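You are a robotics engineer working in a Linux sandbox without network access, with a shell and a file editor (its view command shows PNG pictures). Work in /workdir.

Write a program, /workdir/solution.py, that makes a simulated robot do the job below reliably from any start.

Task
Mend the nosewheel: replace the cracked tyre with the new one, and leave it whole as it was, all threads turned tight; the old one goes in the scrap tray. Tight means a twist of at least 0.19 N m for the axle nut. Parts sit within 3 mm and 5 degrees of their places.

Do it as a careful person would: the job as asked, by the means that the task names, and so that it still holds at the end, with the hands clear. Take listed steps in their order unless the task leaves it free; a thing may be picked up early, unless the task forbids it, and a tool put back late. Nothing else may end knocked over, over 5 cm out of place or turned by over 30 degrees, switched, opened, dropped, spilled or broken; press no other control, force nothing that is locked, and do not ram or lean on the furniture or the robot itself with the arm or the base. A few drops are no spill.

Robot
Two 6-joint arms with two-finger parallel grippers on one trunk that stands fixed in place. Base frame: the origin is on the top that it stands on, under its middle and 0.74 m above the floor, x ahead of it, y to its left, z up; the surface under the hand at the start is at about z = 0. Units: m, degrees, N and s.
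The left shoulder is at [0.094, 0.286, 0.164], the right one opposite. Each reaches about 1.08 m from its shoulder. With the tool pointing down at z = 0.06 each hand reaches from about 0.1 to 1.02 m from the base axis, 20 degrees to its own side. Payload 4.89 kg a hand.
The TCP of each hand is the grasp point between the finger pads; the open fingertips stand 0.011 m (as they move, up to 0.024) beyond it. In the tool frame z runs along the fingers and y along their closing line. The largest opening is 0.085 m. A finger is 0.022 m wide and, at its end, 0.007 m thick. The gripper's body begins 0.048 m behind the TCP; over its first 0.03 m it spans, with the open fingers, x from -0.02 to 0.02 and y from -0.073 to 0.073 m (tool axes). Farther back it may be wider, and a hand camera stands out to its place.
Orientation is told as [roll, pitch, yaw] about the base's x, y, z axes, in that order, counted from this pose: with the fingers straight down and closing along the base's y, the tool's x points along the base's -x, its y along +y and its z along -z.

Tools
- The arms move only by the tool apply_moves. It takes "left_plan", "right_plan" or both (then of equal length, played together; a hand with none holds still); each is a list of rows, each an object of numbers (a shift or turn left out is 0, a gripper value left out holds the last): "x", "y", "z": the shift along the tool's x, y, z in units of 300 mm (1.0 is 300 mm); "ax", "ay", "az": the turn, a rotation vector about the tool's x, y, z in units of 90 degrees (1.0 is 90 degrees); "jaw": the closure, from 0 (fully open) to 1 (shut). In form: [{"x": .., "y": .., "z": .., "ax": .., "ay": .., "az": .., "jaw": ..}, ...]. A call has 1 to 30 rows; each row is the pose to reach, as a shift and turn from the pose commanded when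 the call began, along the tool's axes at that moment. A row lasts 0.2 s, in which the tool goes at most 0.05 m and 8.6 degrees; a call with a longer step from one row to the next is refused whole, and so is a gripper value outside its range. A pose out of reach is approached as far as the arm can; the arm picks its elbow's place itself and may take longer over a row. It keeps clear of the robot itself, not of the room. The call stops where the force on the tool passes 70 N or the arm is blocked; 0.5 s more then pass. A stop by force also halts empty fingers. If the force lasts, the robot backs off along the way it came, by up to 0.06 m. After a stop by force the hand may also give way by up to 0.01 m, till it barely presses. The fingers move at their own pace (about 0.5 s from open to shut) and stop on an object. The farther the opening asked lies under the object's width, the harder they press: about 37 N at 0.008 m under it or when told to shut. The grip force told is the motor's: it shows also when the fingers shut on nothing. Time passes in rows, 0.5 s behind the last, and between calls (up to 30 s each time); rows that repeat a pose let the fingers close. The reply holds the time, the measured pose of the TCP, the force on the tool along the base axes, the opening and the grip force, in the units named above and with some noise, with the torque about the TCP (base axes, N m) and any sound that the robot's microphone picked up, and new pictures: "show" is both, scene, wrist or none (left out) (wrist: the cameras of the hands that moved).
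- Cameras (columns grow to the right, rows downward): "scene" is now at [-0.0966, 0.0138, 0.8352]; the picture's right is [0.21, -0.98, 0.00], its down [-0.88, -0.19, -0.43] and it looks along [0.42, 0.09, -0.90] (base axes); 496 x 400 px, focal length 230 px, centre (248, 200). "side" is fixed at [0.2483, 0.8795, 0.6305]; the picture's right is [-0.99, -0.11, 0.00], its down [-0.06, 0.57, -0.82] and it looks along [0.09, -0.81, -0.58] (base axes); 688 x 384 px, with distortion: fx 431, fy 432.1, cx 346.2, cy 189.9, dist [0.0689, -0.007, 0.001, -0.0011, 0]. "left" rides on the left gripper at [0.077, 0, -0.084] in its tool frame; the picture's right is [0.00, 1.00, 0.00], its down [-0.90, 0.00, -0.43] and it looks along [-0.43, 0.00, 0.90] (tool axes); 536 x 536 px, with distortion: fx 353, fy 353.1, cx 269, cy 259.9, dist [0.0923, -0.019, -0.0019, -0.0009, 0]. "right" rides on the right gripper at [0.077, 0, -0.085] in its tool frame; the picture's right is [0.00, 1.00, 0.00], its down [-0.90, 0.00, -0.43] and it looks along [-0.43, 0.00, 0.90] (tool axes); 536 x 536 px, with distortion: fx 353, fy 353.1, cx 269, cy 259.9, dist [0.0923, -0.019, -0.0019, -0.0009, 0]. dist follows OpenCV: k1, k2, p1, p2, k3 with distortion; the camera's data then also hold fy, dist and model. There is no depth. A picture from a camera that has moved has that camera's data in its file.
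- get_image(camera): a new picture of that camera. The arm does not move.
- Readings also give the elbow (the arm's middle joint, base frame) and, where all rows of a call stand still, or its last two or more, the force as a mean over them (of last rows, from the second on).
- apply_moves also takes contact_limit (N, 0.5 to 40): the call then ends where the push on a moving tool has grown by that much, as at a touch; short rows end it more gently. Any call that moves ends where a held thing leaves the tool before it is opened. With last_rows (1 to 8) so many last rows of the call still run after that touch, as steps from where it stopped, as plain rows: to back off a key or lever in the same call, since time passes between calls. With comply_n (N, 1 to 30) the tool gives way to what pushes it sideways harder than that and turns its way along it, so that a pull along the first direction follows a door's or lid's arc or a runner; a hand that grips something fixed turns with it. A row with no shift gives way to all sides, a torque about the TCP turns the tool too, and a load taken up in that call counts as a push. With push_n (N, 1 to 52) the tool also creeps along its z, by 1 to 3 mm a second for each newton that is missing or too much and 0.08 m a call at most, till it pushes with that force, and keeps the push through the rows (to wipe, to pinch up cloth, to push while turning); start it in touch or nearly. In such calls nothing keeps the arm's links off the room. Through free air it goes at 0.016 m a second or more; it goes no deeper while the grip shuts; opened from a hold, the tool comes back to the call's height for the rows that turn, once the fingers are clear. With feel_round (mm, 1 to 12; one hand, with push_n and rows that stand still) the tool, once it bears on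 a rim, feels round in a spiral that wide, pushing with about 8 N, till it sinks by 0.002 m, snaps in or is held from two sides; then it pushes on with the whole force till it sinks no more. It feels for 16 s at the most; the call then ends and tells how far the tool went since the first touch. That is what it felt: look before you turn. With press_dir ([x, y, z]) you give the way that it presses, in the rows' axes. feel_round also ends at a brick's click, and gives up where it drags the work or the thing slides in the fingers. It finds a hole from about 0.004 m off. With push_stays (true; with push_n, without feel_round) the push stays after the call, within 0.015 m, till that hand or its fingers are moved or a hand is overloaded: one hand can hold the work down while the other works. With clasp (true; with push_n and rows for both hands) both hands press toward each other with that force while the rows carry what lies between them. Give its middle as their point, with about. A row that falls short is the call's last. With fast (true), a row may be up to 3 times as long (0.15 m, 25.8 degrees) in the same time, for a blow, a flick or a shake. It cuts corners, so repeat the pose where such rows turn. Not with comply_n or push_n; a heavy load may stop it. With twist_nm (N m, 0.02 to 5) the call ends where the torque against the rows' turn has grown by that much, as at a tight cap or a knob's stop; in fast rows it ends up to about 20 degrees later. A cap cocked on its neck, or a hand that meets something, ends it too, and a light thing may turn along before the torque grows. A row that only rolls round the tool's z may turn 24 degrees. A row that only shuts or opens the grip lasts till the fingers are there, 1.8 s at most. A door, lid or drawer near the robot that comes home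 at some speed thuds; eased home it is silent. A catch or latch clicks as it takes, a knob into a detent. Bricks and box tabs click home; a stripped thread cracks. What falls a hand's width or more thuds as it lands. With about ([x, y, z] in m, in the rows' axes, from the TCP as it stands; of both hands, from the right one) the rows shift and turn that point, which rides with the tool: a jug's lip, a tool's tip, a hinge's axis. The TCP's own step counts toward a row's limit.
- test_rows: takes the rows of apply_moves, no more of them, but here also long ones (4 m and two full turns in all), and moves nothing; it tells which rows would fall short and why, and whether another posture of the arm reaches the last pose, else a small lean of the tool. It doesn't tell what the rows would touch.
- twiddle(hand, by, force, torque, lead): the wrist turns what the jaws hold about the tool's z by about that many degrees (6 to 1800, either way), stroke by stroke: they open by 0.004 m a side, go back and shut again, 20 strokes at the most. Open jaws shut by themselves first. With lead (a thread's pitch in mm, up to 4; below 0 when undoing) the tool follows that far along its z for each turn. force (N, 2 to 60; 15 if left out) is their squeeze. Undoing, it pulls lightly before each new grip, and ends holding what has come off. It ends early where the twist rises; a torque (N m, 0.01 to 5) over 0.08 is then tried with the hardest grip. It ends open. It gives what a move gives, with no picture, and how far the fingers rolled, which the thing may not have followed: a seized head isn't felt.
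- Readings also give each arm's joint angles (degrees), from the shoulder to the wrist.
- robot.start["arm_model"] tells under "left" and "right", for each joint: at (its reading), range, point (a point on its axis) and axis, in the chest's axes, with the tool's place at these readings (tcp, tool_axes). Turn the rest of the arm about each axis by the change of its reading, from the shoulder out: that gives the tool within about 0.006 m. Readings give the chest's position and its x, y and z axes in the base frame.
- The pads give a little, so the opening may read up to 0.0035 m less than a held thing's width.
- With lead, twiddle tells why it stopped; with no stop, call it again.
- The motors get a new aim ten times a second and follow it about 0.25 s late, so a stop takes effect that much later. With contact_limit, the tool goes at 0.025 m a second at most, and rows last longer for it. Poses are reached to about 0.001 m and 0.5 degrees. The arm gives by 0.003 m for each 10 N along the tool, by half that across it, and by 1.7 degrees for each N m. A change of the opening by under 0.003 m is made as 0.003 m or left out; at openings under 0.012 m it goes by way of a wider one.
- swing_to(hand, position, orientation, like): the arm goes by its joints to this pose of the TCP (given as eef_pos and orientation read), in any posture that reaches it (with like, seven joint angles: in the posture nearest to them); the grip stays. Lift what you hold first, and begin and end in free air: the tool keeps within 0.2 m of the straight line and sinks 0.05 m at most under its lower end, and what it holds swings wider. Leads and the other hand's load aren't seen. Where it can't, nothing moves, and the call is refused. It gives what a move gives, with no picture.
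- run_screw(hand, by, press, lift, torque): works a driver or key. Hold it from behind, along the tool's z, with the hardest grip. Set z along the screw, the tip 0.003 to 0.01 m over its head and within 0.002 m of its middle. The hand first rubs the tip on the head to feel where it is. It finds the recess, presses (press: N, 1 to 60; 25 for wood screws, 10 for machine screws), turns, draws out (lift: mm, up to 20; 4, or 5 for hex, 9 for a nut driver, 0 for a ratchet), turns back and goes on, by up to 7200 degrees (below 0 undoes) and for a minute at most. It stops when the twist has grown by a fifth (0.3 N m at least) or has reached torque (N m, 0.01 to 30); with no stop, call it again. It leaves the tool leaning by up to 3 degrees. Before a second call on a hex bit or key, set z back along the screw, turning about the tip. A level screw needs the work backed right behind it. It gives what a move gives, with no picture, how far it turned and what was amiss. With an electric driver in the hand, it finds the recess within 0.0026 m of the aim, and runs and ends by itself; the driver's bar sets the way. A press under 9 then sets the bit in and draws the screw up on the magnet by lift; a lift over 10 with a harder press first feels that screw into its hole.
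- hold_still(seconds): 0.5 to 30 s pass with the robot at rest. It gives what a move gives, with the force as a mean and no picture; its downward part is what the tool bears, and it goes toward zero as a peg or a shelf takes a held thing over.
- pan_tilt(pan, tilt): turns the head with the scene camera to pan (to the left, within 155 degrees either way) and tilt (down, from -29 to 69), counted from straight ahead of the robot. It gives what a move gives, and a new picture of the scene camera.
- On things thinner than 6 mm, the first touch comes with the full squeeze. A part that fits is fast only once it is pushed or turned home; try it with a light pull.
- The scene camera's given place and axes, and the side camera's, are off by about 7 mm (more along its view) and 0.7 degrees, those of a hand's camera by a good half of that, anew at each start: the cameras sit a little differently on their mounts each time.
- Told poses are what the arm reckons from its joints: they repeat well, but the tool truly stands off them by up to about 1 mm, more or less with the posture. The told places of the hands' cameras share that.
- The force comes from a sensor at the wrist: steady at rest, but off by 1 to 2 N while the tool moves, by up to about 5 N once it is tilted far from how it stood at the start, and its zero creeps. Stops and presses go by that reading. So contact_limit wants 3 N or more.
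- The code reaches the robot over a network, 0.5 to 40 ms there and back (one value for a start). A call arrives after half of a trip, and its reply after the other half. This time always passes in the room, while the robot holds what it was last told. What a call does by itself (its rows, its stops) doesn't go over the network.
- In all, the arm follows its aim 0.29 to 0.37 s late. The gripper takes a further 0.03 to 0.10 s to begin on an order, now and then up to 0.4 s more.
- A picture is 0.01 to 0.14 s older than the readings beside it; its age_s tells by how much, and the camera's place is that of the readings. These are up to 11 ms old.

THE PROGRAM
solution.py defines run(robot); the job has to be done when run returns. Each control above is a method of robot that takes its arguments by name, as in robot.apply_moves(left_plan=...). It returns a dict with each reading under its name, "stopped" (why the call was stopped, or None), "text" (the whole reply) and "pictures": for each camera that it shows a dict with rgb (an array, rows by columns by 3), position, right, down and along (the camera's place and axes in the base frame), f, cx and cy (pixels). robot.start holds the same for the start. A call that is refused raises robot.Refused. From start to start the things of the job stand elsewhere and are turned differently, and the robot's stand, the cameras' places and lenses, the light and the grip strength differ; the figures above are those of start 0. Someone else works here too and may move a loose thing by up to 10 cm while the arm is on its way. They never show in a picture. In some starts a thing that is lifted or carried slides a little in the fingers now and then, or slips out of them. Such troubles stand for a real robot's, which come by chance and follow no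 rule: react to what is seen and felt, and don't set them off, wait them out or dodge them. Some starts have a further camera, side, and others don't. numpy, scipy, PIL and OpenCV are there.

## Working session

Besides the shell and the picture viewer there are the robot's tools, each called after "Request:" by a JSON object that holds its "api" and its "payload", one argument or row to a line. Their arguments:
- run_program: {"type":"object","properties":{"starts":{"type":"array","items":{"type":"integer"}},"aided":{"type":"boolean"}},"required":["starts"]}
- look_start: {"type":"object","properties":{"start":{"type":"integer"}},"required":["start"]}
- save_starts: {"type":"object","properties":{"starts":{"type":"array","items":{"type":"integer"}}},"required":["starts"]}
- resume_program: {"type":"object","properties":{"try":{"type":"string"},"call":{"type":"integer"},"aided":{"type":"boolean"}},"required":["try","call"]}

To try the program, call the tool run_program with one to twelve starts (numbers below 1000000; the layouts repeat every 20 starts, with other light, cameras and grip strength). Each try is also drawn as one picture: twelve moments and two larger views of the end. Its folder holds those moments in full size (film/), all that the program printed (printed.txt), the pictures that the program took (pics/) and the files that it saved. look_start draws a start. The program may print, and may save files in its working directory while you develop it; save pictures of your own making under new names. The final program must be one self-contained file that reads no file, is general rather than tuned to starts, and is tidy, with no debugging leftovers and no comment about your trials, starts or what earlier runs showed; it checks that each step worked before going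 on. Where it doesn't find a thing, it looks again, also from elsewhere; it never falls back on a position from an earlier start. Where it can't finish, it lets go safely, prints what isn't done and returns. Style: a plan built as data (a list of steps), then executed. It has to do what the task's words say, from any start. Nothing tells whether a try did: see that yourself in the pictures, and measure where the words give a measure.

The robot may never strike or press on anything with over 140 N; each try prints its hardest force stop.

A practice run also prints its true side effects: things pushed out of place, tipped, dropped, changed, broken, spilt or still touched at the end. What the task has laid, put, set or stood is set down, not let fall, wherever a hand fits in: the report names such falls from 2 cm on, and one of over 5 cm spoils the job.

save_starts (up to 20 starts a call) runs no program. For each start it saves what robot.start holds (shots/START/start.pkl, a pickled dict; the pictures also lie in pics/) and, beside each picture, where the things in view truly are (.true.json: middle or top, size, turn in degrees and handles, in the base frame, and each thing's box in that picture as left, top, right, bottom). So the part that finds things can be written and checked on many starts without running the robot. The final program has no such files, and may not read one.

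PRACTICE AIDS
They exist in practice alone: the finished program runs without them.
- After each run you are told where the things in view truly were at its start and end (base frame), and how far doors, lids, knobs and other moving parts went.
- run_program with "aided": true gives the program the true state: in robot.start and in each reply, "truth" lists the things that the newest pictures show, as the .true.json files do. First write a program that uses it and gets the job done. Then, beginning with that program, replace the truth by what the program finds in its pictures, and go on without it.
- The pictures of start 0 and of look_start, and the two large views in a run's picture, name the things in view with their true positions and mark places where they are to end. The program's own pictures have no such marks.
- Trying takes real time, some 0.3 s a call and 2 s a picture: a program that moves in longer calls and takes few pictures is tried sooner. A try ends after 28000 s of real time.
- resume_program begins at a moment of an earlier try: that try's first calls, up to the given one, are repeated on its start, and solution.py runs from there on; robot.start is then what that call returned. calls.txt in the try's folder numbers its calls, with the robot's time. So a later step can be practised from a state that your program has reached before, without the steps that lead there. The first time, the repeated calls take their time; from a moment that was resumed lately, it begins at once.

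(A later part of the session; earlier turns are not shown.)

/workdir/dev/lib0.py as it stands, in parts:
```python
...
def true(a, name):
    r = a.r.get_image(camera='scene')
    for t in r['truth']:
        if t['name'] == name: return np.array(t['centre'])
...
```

```bash
cd /workdir && paste <(tail -n +5 runs/015_start3/printed.txt | cut -c1-85 | awk '{printf "%-80s\n",$0}') <(tail -n +5 runs/015_start7/printed.txt | cut -c1-85) | head -36
```

```text
arrive [-0.4 -0.3 -0.6] [-0.4  0.  -0.2] to P [-0.4 -0.3]                       	arrive [-0.2 -0.4  0.5] [-0.4 -0.  -0.2] to P [-0.2 -0.4]
hold [ 0.  -0.4 -0.4] [-0.2  0.  -0.2] to P [ 0.  -0.4]                         	hold [ 0.2 -0.6  0.7] [-0.1 -0.  -0.2] to P [ 0.2 -0.6]
hold [ 0.  -0.4 -0.5] [-0.2  0.  -0.2] to P [ 0.  -0.4]                         	hold [ 0.2 -0.6  0.6] [-0.1 -0.  -0.2] to P [ 0.2 -0.6]
hold [ 0.  -0.4 -0.4] [-0.2  0.  -0.2] to P [ 0.  -0.4]                         	hold [ 0.2 -0.6  0.7] [-0.1 -0.  -0.2] to P [ 0.2 -0.6]
from [0.05, 0, 0] [-0.1 -0.1  0.2] [-0.2  0.  -0.2] to P [-0.1 -0.1]            	from [0.05, 0, 0] [ 0.1 -0.2  0.4] [-0.1 -0.  -0.2] to P [ 0.1 -0.2]
from [0, 0.05, 0] [-0.4 -0.2 -0.4] [ 0.1  0.1 -0.2] to P [-0.4 -0.2]            	from [0, 0.05, 0] [-0.3  0.1  0.4] [-0.1 -0.  -0.2] to P [-0.3  0.1]
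from [-0.05, 0, 0] [-0.2  0.  -0.2] [-0.   0.1 -0.2] to P [-0.2  0. ]           	from [-0.05, 0, 0] [0.5 0.2 0.3] [-0.1  0.1 -0.2] to P [0.5 0.2]
from [0, -0.05, 0] [-0.2  0.   0.1] [-0.   0.1 -0.2] to P [-0.2  0. ]           	from [0, -0.05, 0] [-0.6  0.2  0.4] [-0.1 -0.  -0.2] to P [-0.6  0.2]
from [0, 0, 0.05] [-0.1  0.1 -0.1] [ 0.1  0.1 -0.2] to P [-0.1  0.1]            	from [0, 0, 0.05] [0.2 0.4 0.4] [-0.1 -0.  -0.2] to P [0.2 0.4]
from [0, 0, 0.05] [ 0.   0.3 -0.3] [ 0.1  0.1 -0.2] to P [0.  0.3]              	from [0, 0, 0.05] [-0.1  0.4  0.9] [-0.1 -0.  -0.2] to P [-0.1  0.4]
from [0.05, 0, 0] [ 0.3 -0.1  0. ] [ 0.1  0.1 -0.2] to P [ 0.3 -0.1]            	from [0.05, 0, 0] [-0.1 -0.1  0.1] [-0.1 -0.  -0.2] to P [-0.1 -0.1]
down5 [-0.1 -0.2 -0.1] [ 0.1  0.1 -0.2] to P [-0.1 -0.2]                        	down5 [ 0.1 -0.2  0.1] [-0.1 -0.  -0.2] to P [ 0.1 -0.2]
down5 [-0.1 -0.2 -0.2] [ 0.1  0.1 -0.2] to P [-0.1 -0.2]                        	down5 [ 0.1 -0.3  0.6] [-0.1 -0.  -0.2] to P [ 0.1 -0.3]
down5 [ 0.  -0.2 -0.1] [ 0.1  0.1 -0.2] to P [ 0.  -0.2]                        	down5 [-0.1 -0.2  0.8] [-0.1 -0.  -0.2] to P [-0.1 -0.2]
down5 [-0.2 -0.1 -0.1] [ 0.1  0.1 -0.2] to P [-0.2 -0.1]                        	down5 [ 0.1 -0.1  0.7] [-0.1 -0.  -0.2] to P [ 0.1 -0.1]
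down5 [-0.1  0.  -0.1] [ 0.1  0.1 -0.2] to P [-0.1  0. ]                        	down5 [ 0.  -0.2  0.3] [-0.1 -0.  -0.2] to P [ 0.  -0.2]
down5 [-0.2  0.  -0.2] [ 0.1  0.1 -0.2] to P [-0.2  0. ]                        	down5 [ 0.2 -0.3  0.6] [-0.1 -0.  -0.2] to P [ 0.2 -0.3]
down10 guarded [ 0.1 -0.1 -0.3] [ 0.1  0.1 -0.2] to P [ 0.1 -0.1]               	down10 guarded [ 0.2 -0.1  0.2] [-0.1 -0.  -0.2] to P [ 0.2 -0.1]
down10 guarded [0.  0.1 0.1] [ 0.1  0.1 -0.2] to P [0.  0.1]                    	down10 guarded [0.2 0.1 0.7] [-0.1 -0.  -0.2] to P [0.2 0.1]
down10 guarded [0.2 0.  0.1] [ 0.1  0.1 -0.2] to P [0.2 0. ]                    	down10 guarded [0.6 0.  0.8] [-0.1 -0.  -0.2] to P [0.6 0. ]
same [0.3 0.  0.1] [ 0.1  0.1 -0.2] to P [0.3 0. ]                              	same [0.6 0.1 0.9] [-0.1 -0.  -0.2] to P [0.6 0.1]
same [0.3 0.  0.1] [ 0.1  0.1 -0.2] to P [0.3 0. ]                              	same [0.6 0.1 0.9] [-0.1 -0.  -0.2] to P [0.6 0.1]
same [0.3 0.  0.1] [ 0.1  0.1 -0.2] to P [0.3 0. ]                              	same [0.6 0.1 0.9] [-0.1 -0.  -0.2] to P [0.6 0.1]
x+.3 [0.  0.  0.1] [ 0.1  0.1 -0.2] to P [0.3 0. ]                              	x+.3 [0.3 0.1 0.9] [-0.1 -0.  -0.2] to P [0.6 0.1]
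x+.3 [-0.3  0.   0.1] [ 0.1  0.1 -0.2] to P [0.3 0. ]                           	x+.3 [0.  0.1 0.9] [-0.1 -0.  -0.2] to P [0.6 0.1]
x+.3 [0.3 0.3 0. ] [ 0.1  0.1 -0.2] to P [1.2 0.3]                              	x+.3 [-0.3  0.1  0.9] [-0.1 -0.  -0.2] to P [0.6 0.1]
x+.3 [0.  0.3 0. ] [ 0.1  0.1 -0.2] to P [1.2 0.3]                              	x+.3 [0.2 0.  1. ] [-0.1 -0.  -0.2] to P [1.4 0. ]
x+.3 [-0.1 -0.8 -0.1] [ 0.1  0.1 -0.2] to P [ 1.4 -0.8]                         	x+.3 [-0.2  0.   1. ] [-0.1 -0.  -0.2] to P [1.3 0. ]
x+.3 [-0.4 -0.8 -0.1] [ 0.1  0.1 -0.2] to P [ 1.4 -0.8]                         	x+.3 [ 0.  -0.7  0.9] [-0.1 -0.  -0.2] to P [ 1.8 -0.7]
x+.3 [ 0.3 -0.6 -0.3] [ 0.1  0.1 -0.2] to P [ 2.4 -0.6]                         	x+.3 [-0.3 -0.7  0.9] [-0.1 -0.  -0.2] to P [ 1.8 -0.7]
x+.3 [-0.1 -0.6 -0.3] [ 0.1  0.1 -0.2] to P [ 2.3 -0.6]                         	x+.3 [ 0.2 -0.3  1. ] [-0.1 -0.  -0.2] to P [ 2.6 -0.3]
y+.3 [-0.1 -0.9 -0.3] [ 0.1  0.1 -0.2] to P [ 2.3 -0.6]                         	y+.3 [ 0.2 -0.6  1. ] [-0.1 -0.  -0.2] to P [ 2.6 -0.3]
y+.3 [-0.1 -1.2 -0.3] [ 0.1  0.1 -0.2] to P [ 2.3 -0.6]                         	y+.3 [ 0.2 -0.9  1. ] [-0.1 -0.  -0.2] to P [ 2.6 -0.3]
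y+.3 [-0.4 -0.3 -0.1] [ 0.1  0.1 -0.2] to P [2.  0.6]                           	y+.3 [-0.1 -0.3  0.9] [-0.1 -0.  -0.2] to P [2.3 0.6]
y+.3 [ 0.6 -0.5 -0.3] [ 0.1  0.1 -0.2] to P [3.  0.7]                           	y+.3 [ 0.  -0.7  0.9] [-0.1 -0.  -0.2] to P [2.4 0.5]
y+.3 [ 0.5 -0.8 -0.3] [ 0.1  0.1 -0.2] to P [2.9 0.7]                           	y+.3 [-0.1 -1.   0.9] [-0.1 -0.  -0.2] to P [2.3 0.5]
```

```bash
mkdir -p /workdir/src && cd /workdir && cat > dev/col.py <<'E'
import pickle, glob, numpy as np, cv2
def mat_colour(rgb):
    px = rgb[::4, ::4].reshape(-1, 3).astype(float) + 1
    a, b = np.log(px[:, 0]/px[:, 1]), np.log(px[:, 2]/px[:, 1])
    teal = (a < -0.12) & (a > -0.7) & (b > -0.3) & (b < 0.17) & (px[:, 1] > 50)
    return np.median(px[teal], axis=0), teal.mean()
def proj(pic, P):
    R = np.array([pic['right'], pic['down'], pic['along']]); q = (np.array(P)-pic['position'])@R.T
    x, y = q[...,0]/q[...,2], q[...,1]/q[...,2]
    k = pic.get('dist', np.zeros(5)); r2 = x*x+y*y; s = 1+k[0]*r2+k[1]*r2*r2
    return np.stack([pic['f']*x*s+pic['cx'], pic['f']*y*s+pic['cy']], -1)
for f in sorted(glob.glob('runs/012_start*/sv1.pkl')+glob.glob('runs/012_start*/scene.pkl')):
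    d = pickle.load(open(f,'rb')); pic = d['pic']; rgb = pic['rgb']
    m, fr = mat_colour(rgb)
    print(f[9:], m, f'{fr:.2f}', np.round(np.log(m/m[1])[[0,2]],2))
for f in sorted(glob.glob('shots/50*/start.pkl')):
    d = pickle.load(open(f,'rb')); pic = d['pictures']['right']; rgb = pic['rgb']
    m, fr = mat_colour(rgb)
    px = rgb.reshape(-1,3).astype(float)+1
    rel = np.log(px/m); a = rel[:,0]-rel[:,1]; b = rel[:,2]-rel[:,1]
    paper = (a>0.15)&(a<0.6)&(rel[:,1]>0.1)
    matp = (abs(a)<0.15)&(abs(b)<0.1)&(rel[:,1]>-0.8)
    print(f[6:12], m, f'{fr:.2f}', np.round(np.log(m/m[1])[[0,2]],2), 'paper', np.round(np.median(np.c_[a,b,rel[:,1]][paper],0),2) if paper.sum()>100 else '', 'mat sd', np.round(a[matp].std(),3), np.round(b[matp].std(),3), np.round(np.percentile(rel[matp,1],[1,99]),2))
E
python3 dev/col.py
```

```text
start1/scene.pkl [108. 138. 136.] 0.25 [-0.25 -0.01]
start1/sv1.pkl [122. 151. 144.] 0.54 [-0.21 -0.05]
start10/scene.pkl [114. 136. 125.] 0.27 [-0.18 -0.08]
start10/sv1.pkl [115. 142. 133.] 0.55 [-0.21 -0.07]
start12/scene.pkl [135. 172. 164.] 0.30 [-0.24 -0.05]
start12/sv1.pkl [131. 163. 150.] 0.49 [-0.22 -0.08]
start16/scene.pkl [113. 136. 126.] 0.36 [-0.19 -0.08]
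start16/sv1.pkl [114. 141. 126.] 0.39 [-0.21 -0.11]
start2/scene.pkl [131. 163. 151.] 0.28 [-0.22 -0.08]
start2/sv1.pkl [150. 179. 161.] 0.58 [-0.18 -0.11]
start5/scene.pkl [115. 152. 152.] 0.22 [-0.28  0.  ]
start5/sv1.pkl [142. 164. 146.] 0.46 [-0.14 -0.12]
500000 [117. 144. 134.] 0.36 [-0.21 -0.07] paper [ 0.28 -0.01  0.38] mat sd 0.018 0.011 [-0.36  0.24]
500101 [115. 145. 133.] 0.38 [-0.23 -0.09] paper [ 0.28 -0.01  0.39] mat sd 0.019 0.016 [-0.44  0.21]
500202 [112. 139. 131.] 0.51 [-0.22 -0.06] paper [ 0.29 -0.05  0.21] mat sd 0.022 0.015 [-0.5   0.22]
500303 [119. 149. 141.] 0.41 [-0.22 -0.06] paper [ 0.28 -0.01  0.29] mat sd 0.022 0.012 [-0.61  0.13]
500404 [103. 140. 140.] 0.29 [-0.31  0.  ] paper [ 0.3  -0.03  0.28] mat sd 0.02 0.012 [-0.35  0.13]
500505 [127. 156. 152.] 0.46 [-0.21 -0.03] paper [ 0.26 -0.02  0.3 ] mat sd 0.023 0.013 [-0.58  0.1 ]
500606 [121. 143. 131.] 0.16 [-0.17 -0.09] paper [ 0.29 -0.01  0.36] mat sd 0.021 0.01 [-0.23  0.2 ]
500707 [128. 158. 149.] 0.40 [-0.21 -0.06] paper [ 0.29 -0.01  0.3 ] mat sd 0.021 0.015 [-0.5   0.16]
500808 [126. 169. 161.] 0.35 [-0.29 -0.05] paper [ 0.29 -0.    0.28] mat sd 0.021 0.013 [-0.56  0.15]
500909 [113. 145. 133.] 0.34 [-0.25 -0.09] paper [ 0.29 -0.01  0.31] mat sd 0.019 0.011 [-0.53  0.16]
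501010 [116. 143. 129.] 0.11 [-0.21 -0.1 ] paper [ 0.29 -0.02  0.28] mat sd 0.023 0.009 [-0.4   0.06]
501111 [132. 169. 159.] 0.34 [-0.25 -0.06] paper [ 0.28 -0.01  0.3 ] mat sd 0.019 0.013 [-0.42  0.16]
501212 [115. 149. 139.] 0.34 [-0.26 -0.07] paper [ 0.29 -0.03  0.29] mat sd 0.018 0.014 [-0.27  0.08]
501313 [ 96. 123. 119.] 0.31 [-0.25 -0.03] paper [ 0.29 -0.03  0.37] mat sd 0.021 0.011 [-0.38  0.19]
501414 [113. 148. 139.] 0.28 [-0.27 -0.06] paper [ 0.3  -0.02  0.29] mat sd 0.019 0.009 [-0.25  0.14]
501515 [135. 171. 169.] 0.18 [-0.24 -0.01] paper [ 0.29 -0.02  0.27] mat sd 0.021 0.009 [-0.21  0.11]
501616 [115. 148. 137.] 0.34 [-0.25 -0.08] paper [ 0.29 -0.04  0.25] mat sd 0.024 0.014 [-0.63  0.16]
501717 [129. 162. 145.] 0.38 [-0.23 -0.11] paper [0.28 0.02 0.31] mat sd 0.016 0.015 [-0.42  0.07]
501818 [118. 145. 129.] 0.58 [-0.21 -0.12] paper [ 0.29 -0.06  0.15] mat sd 0.015 0.014 [-0.51  0.07]
501919 [127. 169. 160.] 0.44 [-0.29 -0.05] paper [ 0.28 -0.    0.27] mat sd 0.021 0.013 [-0.58  0.14]
```

```bash
cd /workdir && cat > dev/col2.py <<'E'
import pickle, glob, numpy as np, cv2, sys
exec(open('dev/col.py').read().split('for f in')[0])
rows=[]
for f in ['runs/005_start0/s3.png','runs/005_start0/e0.png','runs/012_start5/sv1.png']:
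    rgb = cv2.imread(f)[:,:,::-1]
    m,_ = mat_colour(rgb)
    s = cv2.GaussianBlur(rgb.astype(np.float32),(0,0),0.8)
    rel = np.log((s+8)/(m+8)); a = rel[...,0]-rel[...,1]; b = rel[...,2]-rel[...,1]; l = rel[...,1]
    cm = lambda v,lo,hi: cv2.applyColorMap(np.uint8(np.clip((v-lo)/(hi-lo),0,1)*255), cv2.COLORMAP_TURBO)
    rows.append(np.hstack([rgb[:,:,::-1], cm(a,-0.2,0.8), cm(b,-0.8,0.4), cm(l,-2,0.5)]))
cv2.imwrite('m1.png', cv2.resize(np.vstack(rows),None,fx=0.8,fy=0.8,interpolation=cv2.INTER_AREA))
E
python3 dev/col2.py
```

```text
(no output)
```

View /workdir/m1.png

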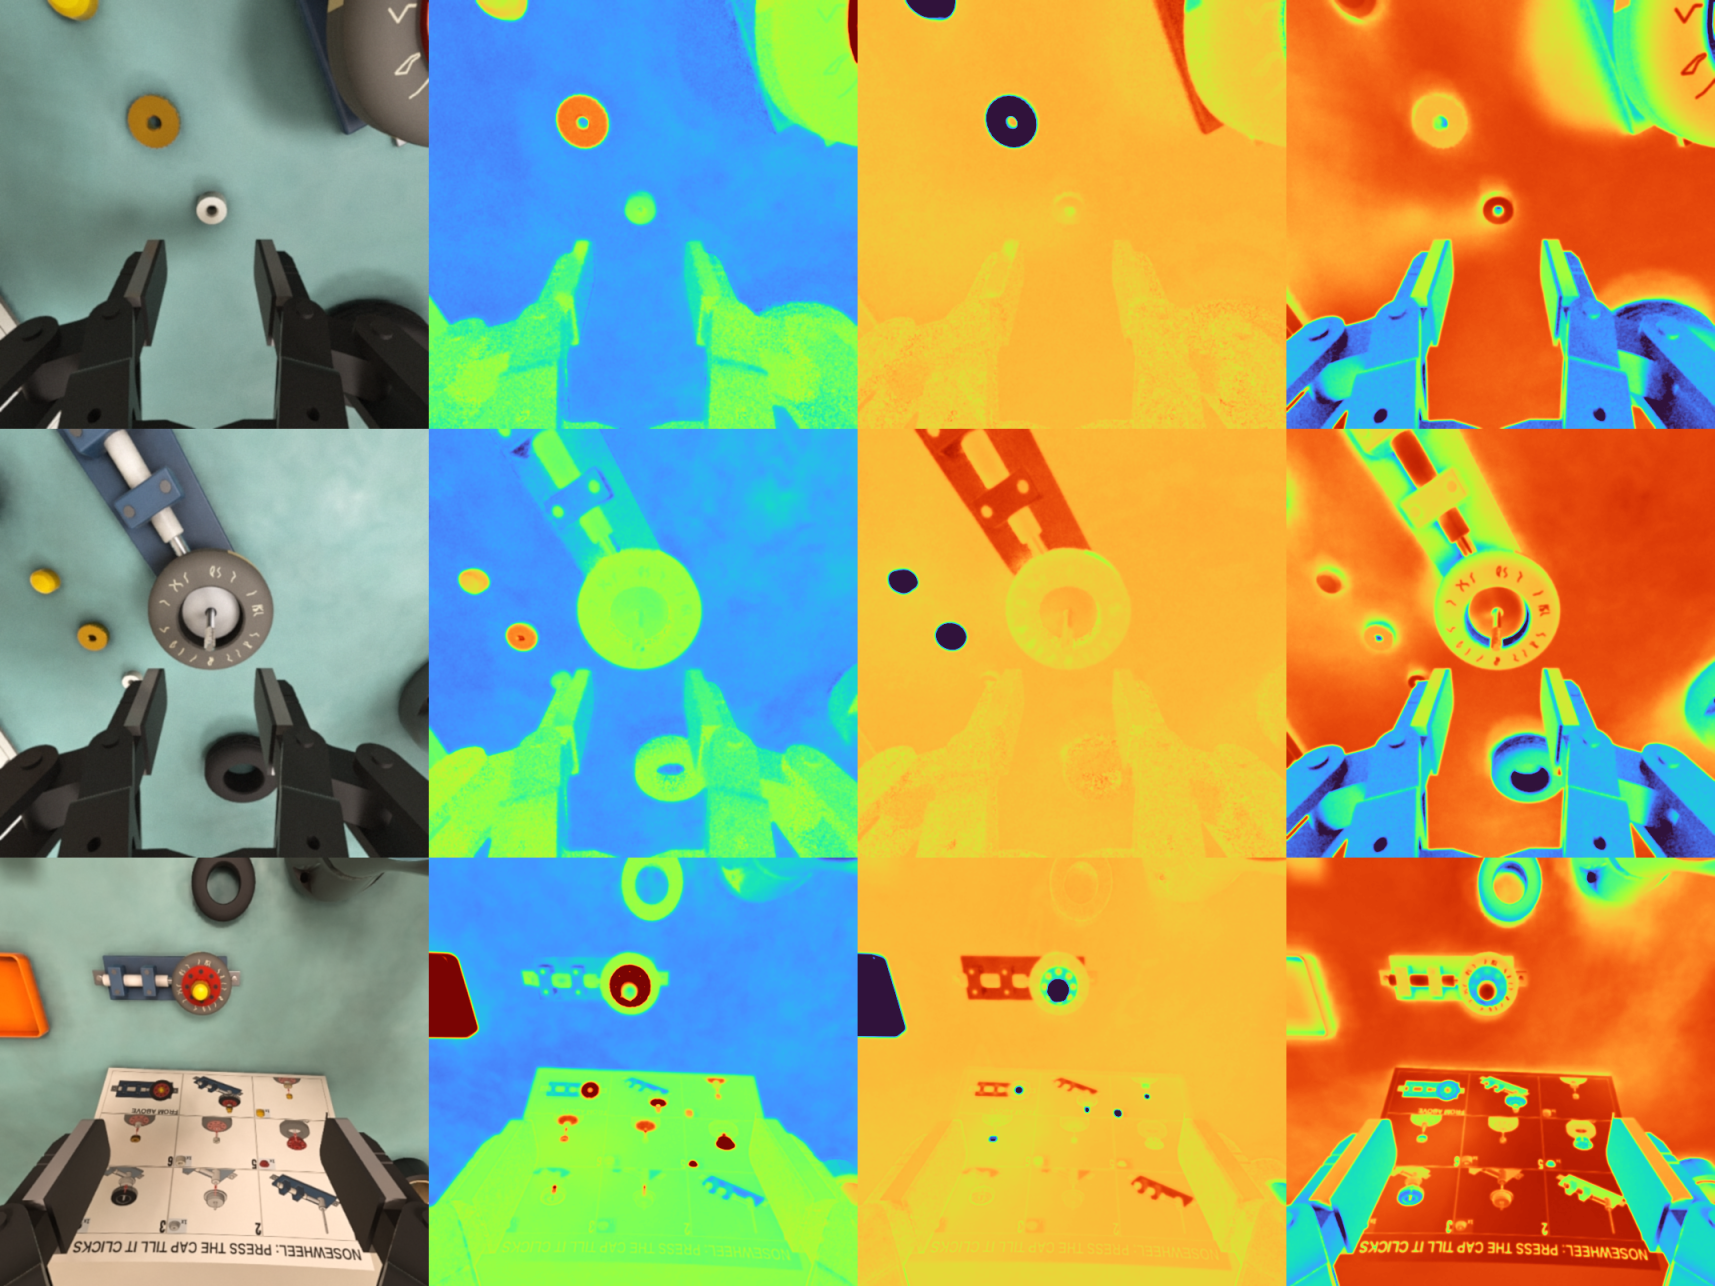

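```bash
cd /workdir && cat > dev/leaf.py <<'E'
import pickle, glob, numpy as np, cv2, sys
exec(open('dev/col.py').read().split('for f in')[0])
ims=[]
def draw(pic, t):
    im = pic['rgb'][:,:,::-1].copy()
    c = np.array(t['centre']); a = np.radians(t['yaw']); u = np.array([np.cos(a), np.sin(a), 0]); v = np.array([-np.sin(a), np.cos(a), 0])
    c[2]=0
    def P(uu,vv,z): return c+u*uu+v*vv+[0,0,z]
    for poly,col in (([P(-.21,-.0965,0),P(.21,-.0965,0),P(.21,.045,.265),P(-.21,.045,.265)],(0,0,255)),([P(-.21,-.0965,0),P(.21,-.0965,0),P(.21,.0965,0),P(-.21,.0965,0)],(255,0,0))):
        pts = np.concatenate([np.linspace(poly[i],poly[(i+1)%4],20) for i in range(4)])
        cv2.polylines(im,[np.int32(proj(pic,pts))],True,col,1)
    return cv2.resize(im,(int(im.shape[1]*500/im.shape[0]),500))
for f in ['runs/012_start1/sv0.pkl','runs/012_start10/sv1.pkl','runs/012_start2/scene.pkl']:
    d = pickle.load(open(f,'rb')); t=[t for t in d['truth'] if t['name']=='leaflet'][0]
    ims.append(draw(d['pic'],t))
import json
for s in (0,10):
    d = pickle.load(open(f'shots/{s}/start.pkl','rb')); t=[t for t in json.load(open(f'shots/{s}/pics/000_scene.true.json'))['things'] if t['name']=='leaflet'][0]
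    ims.append(draw(d['pictures']['side'],t))
a=np.hstack(ims[:3]); b=np.hstack(ims[3:]); W=max(a.shape[1],b.shape[1])
cv2.imwrite('m1.png',np.vstack([np.pad(x,((0,0),(0,W-x.shape[1]),(0,0))) for x in (a,b)]))
E
python3 dev/leaf.py
```

```text
Traceback (most recent call last):
  File "/workdir/dev/leaf.py", line 14, in <module>
    d = pickle.load(open(f,'rb')); t=[t for t in d['truth'] if t['name']=='leaflet'][0]
                                     ~~~~~~~~~~~~~~~~~~~~~~~~~~~~~~~~~~~~~~~~~~~~~~~^^^
IndexError: list index out of range
```

View /workdir/m1.png

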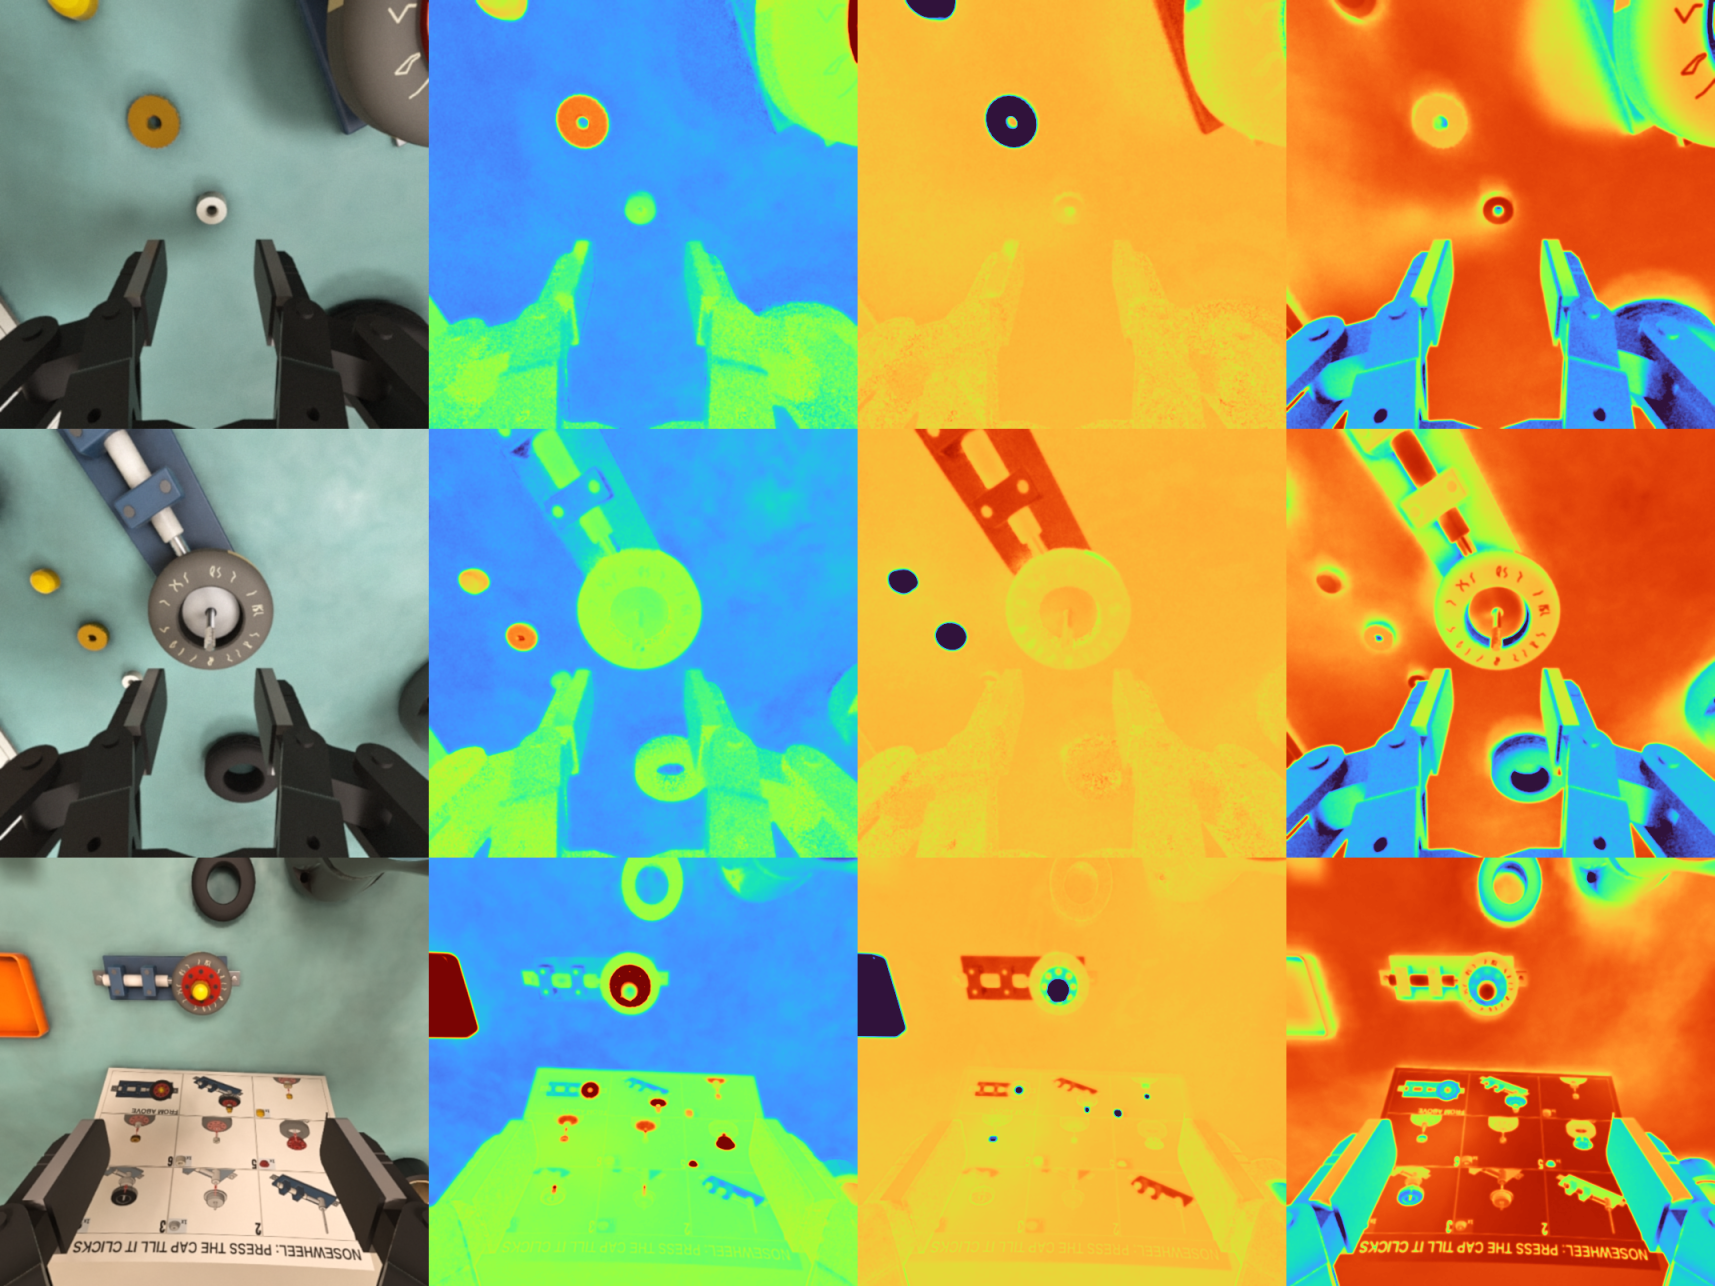

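```bash
cd /workdir && cat > dev/truth.py <<'E'
import json, glob, re
def truth(s):
    if isinstance(s,str): s=int(re.search(r'start(\d+)',s).group(1))
    T={}
    for f in glob.glob(f'/workdir/shots/{s%20}/pics/*.true.json'):
        for t in json.load(open(f))['things']: T[t['name']]=t
    return T
E
sed -i "s/t=\[t for t in d\['truth'\] if t\['name'\]=='leaflet'\]\[0\]/t=truth(f)['leaflet']/; 1a from truth import truth" dev/leaf.py && python3 dev/leaf.py && python3 -c "
import cv2; im=cv2.imread('m1.png'); cv2.imwrite('m1.png',cv2.resize(im,None,fx=.75,fy=.75,interpolation=cv2.INTER_AREA))"
```

```text
(no output)
```

View /workdir/m1.png

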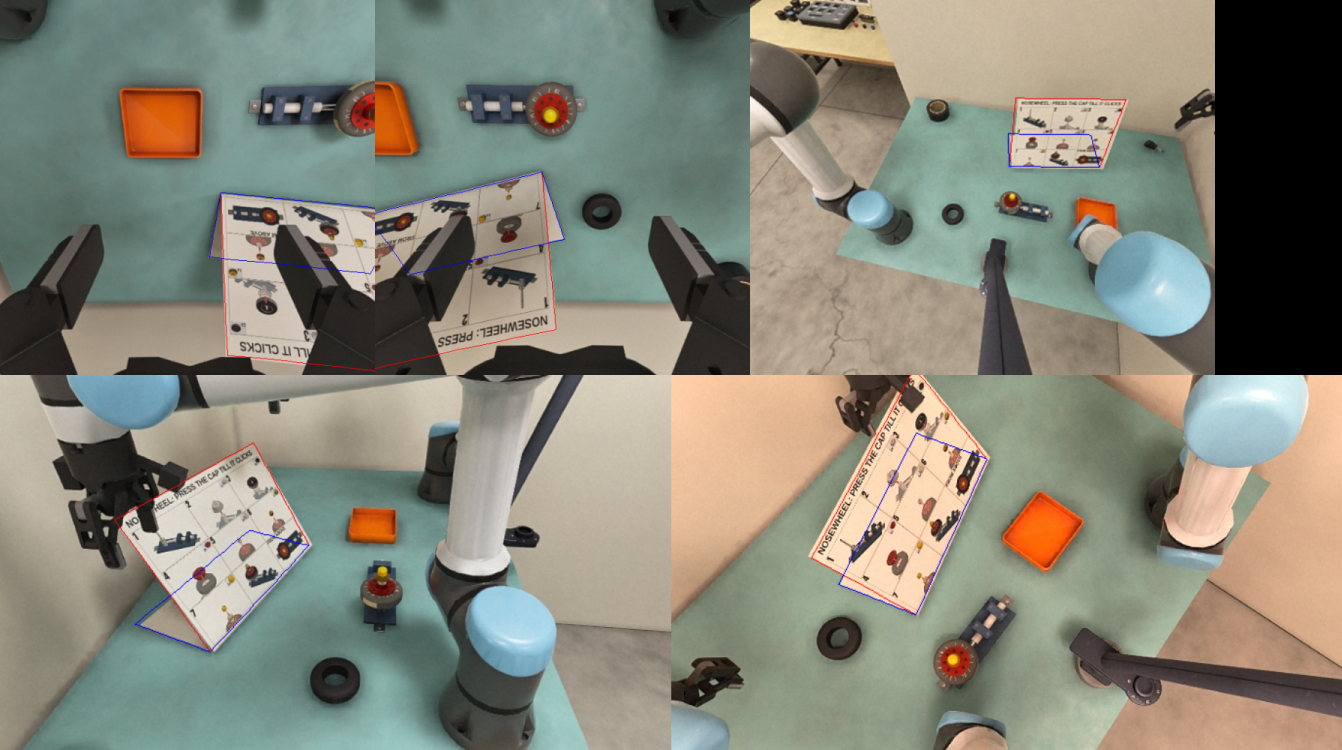

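```bash
cd /workdir && cat > dev/col3.py <<'E'
import pickle, glob, numpy as np, cv2, sys
from truth import truth
exec(open('dev/col.py').read().split('for f in')[0])
def tone(rgb):
    m,_ = mat_colour(rgb); s = cv2.GaussianBlur(rgb.astype(np.float32),(0,0),0.8)
    rel = np.log((s+8)/(m+8)); return np.dstack([rel[...,0]-rel[...,1], rel[...,2]-rel[...,1], rel[...,1]])
def ring(pic, T, c, z, r0, r1):
    a = np.linspace(0,6.28,60); P = np.concatenate([np.c_[c[0]+r*np.cos(a), c[1]+r*np.sin(a), z+0*a] for r in np.linspace(r0,r1,4)])
    uv = np.int32(proj(pic,P)+.5); ok=(uv>=0).all(1)&(uv[:,0]<T.shape[1])&(uv[:,1]<T.shape[0])
    if ok.sum()<20: return '-'
    v = T[uv[ok,1],uv[ok,0]]; return ' '.join('[%5.2f %5.2f %5.2f]'%tuple(np.percentile(v[:,i],[15,50,85])) for i in range(3))
for name,fn,th,z,r0,r1 in [('tray','sv0','scrap tray',0.004,0.0,0.05),('tyre','sv1','tyre',0.02,0.031,0.037),('old','sv1','outer rim',0.068,0.034,0.04),('rim','sv1','outer rim',0.074,0.024,0.025),('rimS','scene','outer rim',0.074,0.02,0.022),('cap','sv1','outer rim',0.12,0.0,0.003),('tyreS','scene','tyre',0.02,0.031,0.037),('trayS','scene','scrap tray',0.004,0.0,0.04)]:
    for f in sorted(glob.glob(f'runs/012_start*/{fn}.pkl')):
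        if '16' in f: continue
        pic = pickle.load(open(f,'rb'))['pic']; t=truth(f)[th]
        print(name, ring(pic,tone(pic['rgb']),t.get('centre') or t['top'],z,r0,r1))
for f,pts in (('runs/005_start0/s3.png',[(165,150),(140,135),(255,262),(275,265),(100,10)]),('runs/005_start0/e0.png',[(55,190),(105,262),(262,215)]),('runs/005_start0/r3.png',[(262,205),(262,262),(215,262)]),('runs/005_start0/s2.png',[(250,335),(275,325)]),('runs/005_start0/n3.png',[(245,335),(262,305)]),('runs/012_start1/c2.png',[(268,335),(268,315)])):
    T=tone(cv2.imread(f)[:,:,::-1]); print(f,[np.round(T[y,x],2).tolist() for x,y in pts])
E
python3 dev/col3.py | sed 's/0000[0-9]*//g; s/9999[0-9]*/9/g'
```

```text
tray [ 0.96  1.00  1.03] [-1.88 -1.66 -1.13] [-0.37 -0.31 -0.25]
tray [ 0.91  0.93  0.99] [-1.93 -1.41 -1.16] [-0.35 -0.25 -0.23]
tray [ 0.89  0.91  0.97] [-1.86 -1.55 -1.14] [-0.38 -0.29 -0.26]
tray [ 0.84  0.90  0.96] [-2.10 -1.96 -1.25] [-0.34 -0.27 -0.21]
tray [ 0.73  0.75  0.85] [-1.98 -1.50 -1.11] [-0.32 -0.22 -0.20]
tyre [ 0.27  0.28  0.29] [ 0.00  0.01  0.03] [-1.24 -1.19 -1.16]
tyre [ 0.28  0.29  0.30] [-0.01  0.01  0.02] [-1.28 -1.22 -1.16]
tyre [ 0.28  0.29  0.30] [-0.00  0.01  0.01] [-1.15 -1.01 -0.92]
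tyre [ 0.24  0.28  0.29] [-0.00  0.01  0.02] [-1.08 -1.02 -0.93]
tyre [ 0.28  0.29  0.29] [ 0.00  0.01  0.02] [-1.16 -0.97 -0.86]
old [ 0.30  0.30  0.32] [-0.06 -0.05 -0.03] [-0.50 -0.42 -0.31]
old [ 0.27  0.30  0.32] [-0.07 -0.05 -0.03] [-0.56 -0.46 -0.32]
old [ 0.29  0.30  0.31] [-0.07 -0.05 -0.04] [-0.48 -0.39 -0.24]
old [ 0.29  0.30  0.53] [-0.09 -0.05 -0.04] [-0.70 -0.54 -0.46]
old [ 0.29  0.30  0.31] [-0.07 -0.05 -0.04] [-0.48 -0.40 -0.25]
rim [ 1.31  1.60  1.68] [-0.34 -0.27 -0.17] [-1.51 -1.33 -1.23]
rim [ 0.86  1.36  1.68] [-0.35 -0.19 -0.10] [-1.41 -1.25 -0.98]
rim [ 1.14  1.42  1.64] [-0.34 -0.23 -0.13] [-1.33 -1.23 -1.09]
rim [ 0.50  1.11  1.59] [-1.12 -0.25 -0.08] [-1.46 -1.25 -0.53]
rim [ 1.23  1.52  1.67] [-0.35 -0.27 -0.14] [-1.44 -1.29 -1.18]
rimS [ 0.49  1.27  1.41] [-1.29 -0.20 -0.16] [-1.56 -1.46 -0.05]
rimS [ 0.52  1.05  1.47] [-1.26 -0.26 -0.18] [-1.60 -1.18 -0.14]
rimS [ 0.48  0.74  1.38] [-1.44 -0.17 -0.08] [-1.42 -0.75 -0.30]
rimS [ 0.40  0.55  1.57] [-1.28 -0.23 -0.09] [-1.78 -0.63 -0.18]
rimS [ 0.50  1.32  1.59] [-1.00 -0.28 -0.20] [-1.65 -1.45 -0.19]
cap [ 0.32  0.34  0.35] [-2.54 -2.12 -1.68] [ 0.33  0.36  0.38]
cap [ 0.34  0.34  0.37] [-2.59 -2.46 -1.93] [ 0.21  0.28  0.29]
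cap [ 0.33  0.35  0.36] [-2.69 -2.64 -2.39] [ 0.28  0.29  0.30]
cap [ 0.26  0.27  0.31] [-2.02 -1.37 -1.28] [ 0.19  0.24  0.25]
cap [ 0.21  0.23  0.24] [-2.69 -2.66 -2.50] [ 0.32  0.34  0.35]
tyreS [ 0.18  0.26  0.29] [-0.01  0.00  0.01] [-1.36 -1.31 -1.23]
tyreS [ 0.07  0.22  0.27] [-0.06 -0.03 -0.01] [-1.31 -1.21 -0.81]
tyreS [ 0.06  0.19  0.27] [-0.04 -0.02 -0.01] [-1.54 -1.18 -1.01]
tyreS [ 0.06  0.19  0.27] [-0.03 -0.01 -0.00] [-1.17 -1.03 -0.55]
tyreS [ 0.12  0.24  0.29] [-0.03 -0.02 -0.01] [-1.26 -1.11 -0.96]
trayS [ 1.03  1.04  1.07] [-1.96 -1.95 -1.88] [-0.43 -0.39 -0.37]
trayS [ 0.99  1.00  1.04] [-2.03 -1.96 -1.86] [-0.43 -0.38 -0.36]
trayS [ 0.99  1.01  1.06] [-2.03 -2.00 -1.85] [-0.58 -0.47 -0.45]
trayS [ 0.23  0.68  1.07] [-1.83 -0.23  0.05] [-0.58 -0.43 -0.18]
trayS [ 0.96  0.96  1.00] [-2.14 -2.12 -2.03] [-0.38 -0.32 -0.31]
runs/005_start0/s3.png [[0.56, -1.42, -0.34], [0.0, 0.01, -0.04], [0.26, -0.03, 0.16], [0.25, -0.01, 0.25], [0.4, -2.65, 0.09]]
runs/005_start0/e0.png [[0.42, -2.49, 0.05], [0.55, -1.49, -0.25], [0.25, 0.02, 0.08]]
runs/005_start0/r3.png [[0.38, -0.06, -1.1], [1.61, -0.39, -1.43], [0.99, -0.13, -1.3]]
runs/005_start0/s2.png [[0.28, -0.05, -0.52], [0.29, -0.1, -0.7]]
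runs/005_start0/n3.png [[0.57, -1.4, -0.61], [0.56, -1.38, -0.65]]
runs/012_start1/c2.png [[0.53, -1.51, -0.77], [0.52, -2.1, -0.23]]
```

```bash
cd /workdir && cat runs/0{02,03,04,05,06,07,08,09,10}_start0/printed.txt runs/012*/printed.txt | grep -o -E "(>>|STOP).*" | sed -E 's/[-0-9.]+/N/g' | cut -c1-260 | sort | uniq -c | sort -rn | head -30; grep -B2 -A2 "left the tool" runs/00*/printed.txt | cut -c1-200 | head -20
```

```text
     28 >> right joints allow a turn about the tool's z of: [N, N]
     13 STOP stopped in row N (right hand): the force on the tool changed by as mu
      9 STOP stopped in row N (right hand): the force on the tool changed by as muc
      9 >> right hand out of reach, approached as far as the arm can: row N (row N: the arm would meet the other arm; short by N m and N degrees) | the left upper arm leant on something, up to N N | hardest press of base, trunk or arm so far: N N | stops so far: N
      6 >> heard: pop
      4 STOP stopped in row N (right hand): the force on the tool changed by as much as was asked; the commanded pose now lies on the row's line, as far along as the tool got
      3 STOP stopped in row N (right hand): the held thing left the tool; the commanded pose is now the measured one
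      3 >> fingers rolled: N | strokes: N
      1 STOP stopped in row N (right hand): the torque grew by the amount asked; t
      1 STOP stopped in row N (right hand): it sank and bears again, or is held fro
      1 >> the right tool went since the first touch: [N, N, N]
      1 >> right joints allow a turn about the tool's z of: [N, N] | stopped in row N (right hand): the force on the tool changed by as much as was asked; the commanded pose now lies on the row's line, as far along as the tool got
      1 >> right joints allow a turn about the tool's z of: [N, N] | heard: pop
      1 >> right hand out of reach, approached as far as the arm can: row N (row N: the arm would meet the other arm; short by N m and N degrees)
      1 >> right hand out of reach, approached as far as the arm can: row N (row N: joint N at its end (N is at the shoulder); short by N m and N degrees)
      1 >> heard: snap
runs/004_start0/printed.txt-pull right t 153.9 [0.2408, 0.1804, 0.1231] [0.3, 0.2, -123.4] F [3.4, -2.9, -1.3] M [0.1, -0.01, -0.02] op 0.0264 37.0 J [61.0, 23.4, 0.0, 95.5, 119.0, 90.4, -175.6]  
runs/004_start0/printed.txt-      T axle nut [0.24, 0.18, 0.103] yaw 164.0 tilt 0 [0.098, 0.108] [0.027, 0.027, 0.01]
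runs/004_start0/printed.txt: right t 155.5 [0.2393, 0.1807, 0.1497] [0.2, 0.1, -123.6] F [-0.2, -0.1, 0.6] M [0.02, 0.0, -0.01] op 0.0 22.8 J [61.1, 21.7, 0.0, 93.5, 115.4, 90.2, -175.3] STOP stopped 
runs/004_start0/printed.txt-      T axle nut [0.24, 0.18, 0.103] yaw 162.0 tilt 0 [0.098, 0.108] [0.027, 0.027, 0.01]
runs/004_start0/printed.txt-roll right t 157.6 [0.2393, 0.1806, 0.1499] [-0.3, 0.1, 86.4] F [-0.2, 0.3, -0.3] M [-0.05, -0.01, -0.01] op 0.0 23.2 J [61.1, 21.8, 0.0, 93.4, 115.2, 90.3, -25.3]  
--
runs/004_start0/printed.txt-pull right t 173.4 [0.2403, 0.1798, 0.1107] [0.0, 0.1, 60.0] F [1.2, 0.5, -9.0] M [0.03, 0.07, -0.02] op 0.0259 36.9 J [60.9, 24.2, 0.0, 96.3, 120.5, 90.0, 0.9]  
runs/004_start0/printed.txt-pull right t 174.7 [0.2403, 0.1798, 0.1107] [0.0, 0.0, 60.0] F [1.1, 0.7, -15.8] M [0.04, 0.04, -0.02] op 0.0259 36.9 J [60.9, 24.2, 0.0, 96.3, 120.5, 90.0, 0.9]  
runs/004_start0/printed.txt: right t 176.5 [0.2403, 0.1804, 0.152] [0.1, -0.2, 60.0] F [0.2, -0.3, 0.3] M [0.04, 0.06, 0.02] op 0.0 29.5 J [60.9, 21.6, 0.0, 93.4, 115.2, 89.9, 0.8] STOP stopped in row
runs/004_start0/printed.txt- right t 177.8 [0.3599, 0.22, 0.1793] [0.2, 0.0, 60.1] F [-0.2, -0.5, -0.4] M [0.06, -0.01, 0.0] op 0.0 29.9 J [53.9, 30.7, 0.0, 75.3, 106.0, 89.8, -6.2]  
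runs/004_start0/printed.txt- right t 179.1 [0.3609, 0.2201, 0.051] [-0.3, 0.1, 60.1] F [1.3, 0.0, 0.1] M [-0.01, 0.19, 0.03] op 0.0 29.8 J [54.0, 38.0, 0.0, 83.7, 121.6, 90.3, -6.1]  
--
runs/004_start0/printed.txt-pull right t 193.7 [0.2404, 0.1793, 0.0997] [0.1, -0.1, 60.1] F [3.2, -1.7, -6.7] M [0.03, 0.13, 0.03] op 0.0259 36.7 J [60.9, 24.9, 0.0, 97.1, 122.1, 89.9, 0.8]  
runs/004_start0/printed.txt-pull right t 195.0 [0.2404, 0.1792, 0.0999] [0.1, 0.1, 60.1] F [3.6, -0.9, -10.2] M [0.05, 0.14, 0.03] op 0.0259 36.9 J [60.8, 24.9, 0.0, 97.0, 121.9, 89.9, 0.8]  
runs/004_start0/printed.txt: right t 197.1 [0.2398, 0.1803, 0.1448] [0.1, -0.2, 60.1] F [0.1, -0.2, 0.8] M [0.03, 0.02, 0.01] op 0.0 29.5 J [60.9, 22.0, 0.0, 94.0, 116.2, 89.9, 0.9] STOP stopped in ro
runs/004_start0/printed.txt- right t 198.8 [0.3596, 0.0202, 0.1801] [0.3, -0.3, 60.1] F [0.4, -0.7, 0.3] M [0.09, 0.07, -0.01] op 0.0 30.0 J [41.0, 7.9, 0.0, 106.7, 114.8, 89.7, -19.0]  
runs/004_start0/printed.txt- right t 200.1 [0.3606, 0.0191, 0.0505] [-0.2, 0.2, 60.1] F [0.4, 0.0, 0.1] M [0.01, 0.07, 0.01] op 0.0 29.6 J [41.1, 18.6, 0.0, 115.8, 134.3, 90.3, -18.9]  
```

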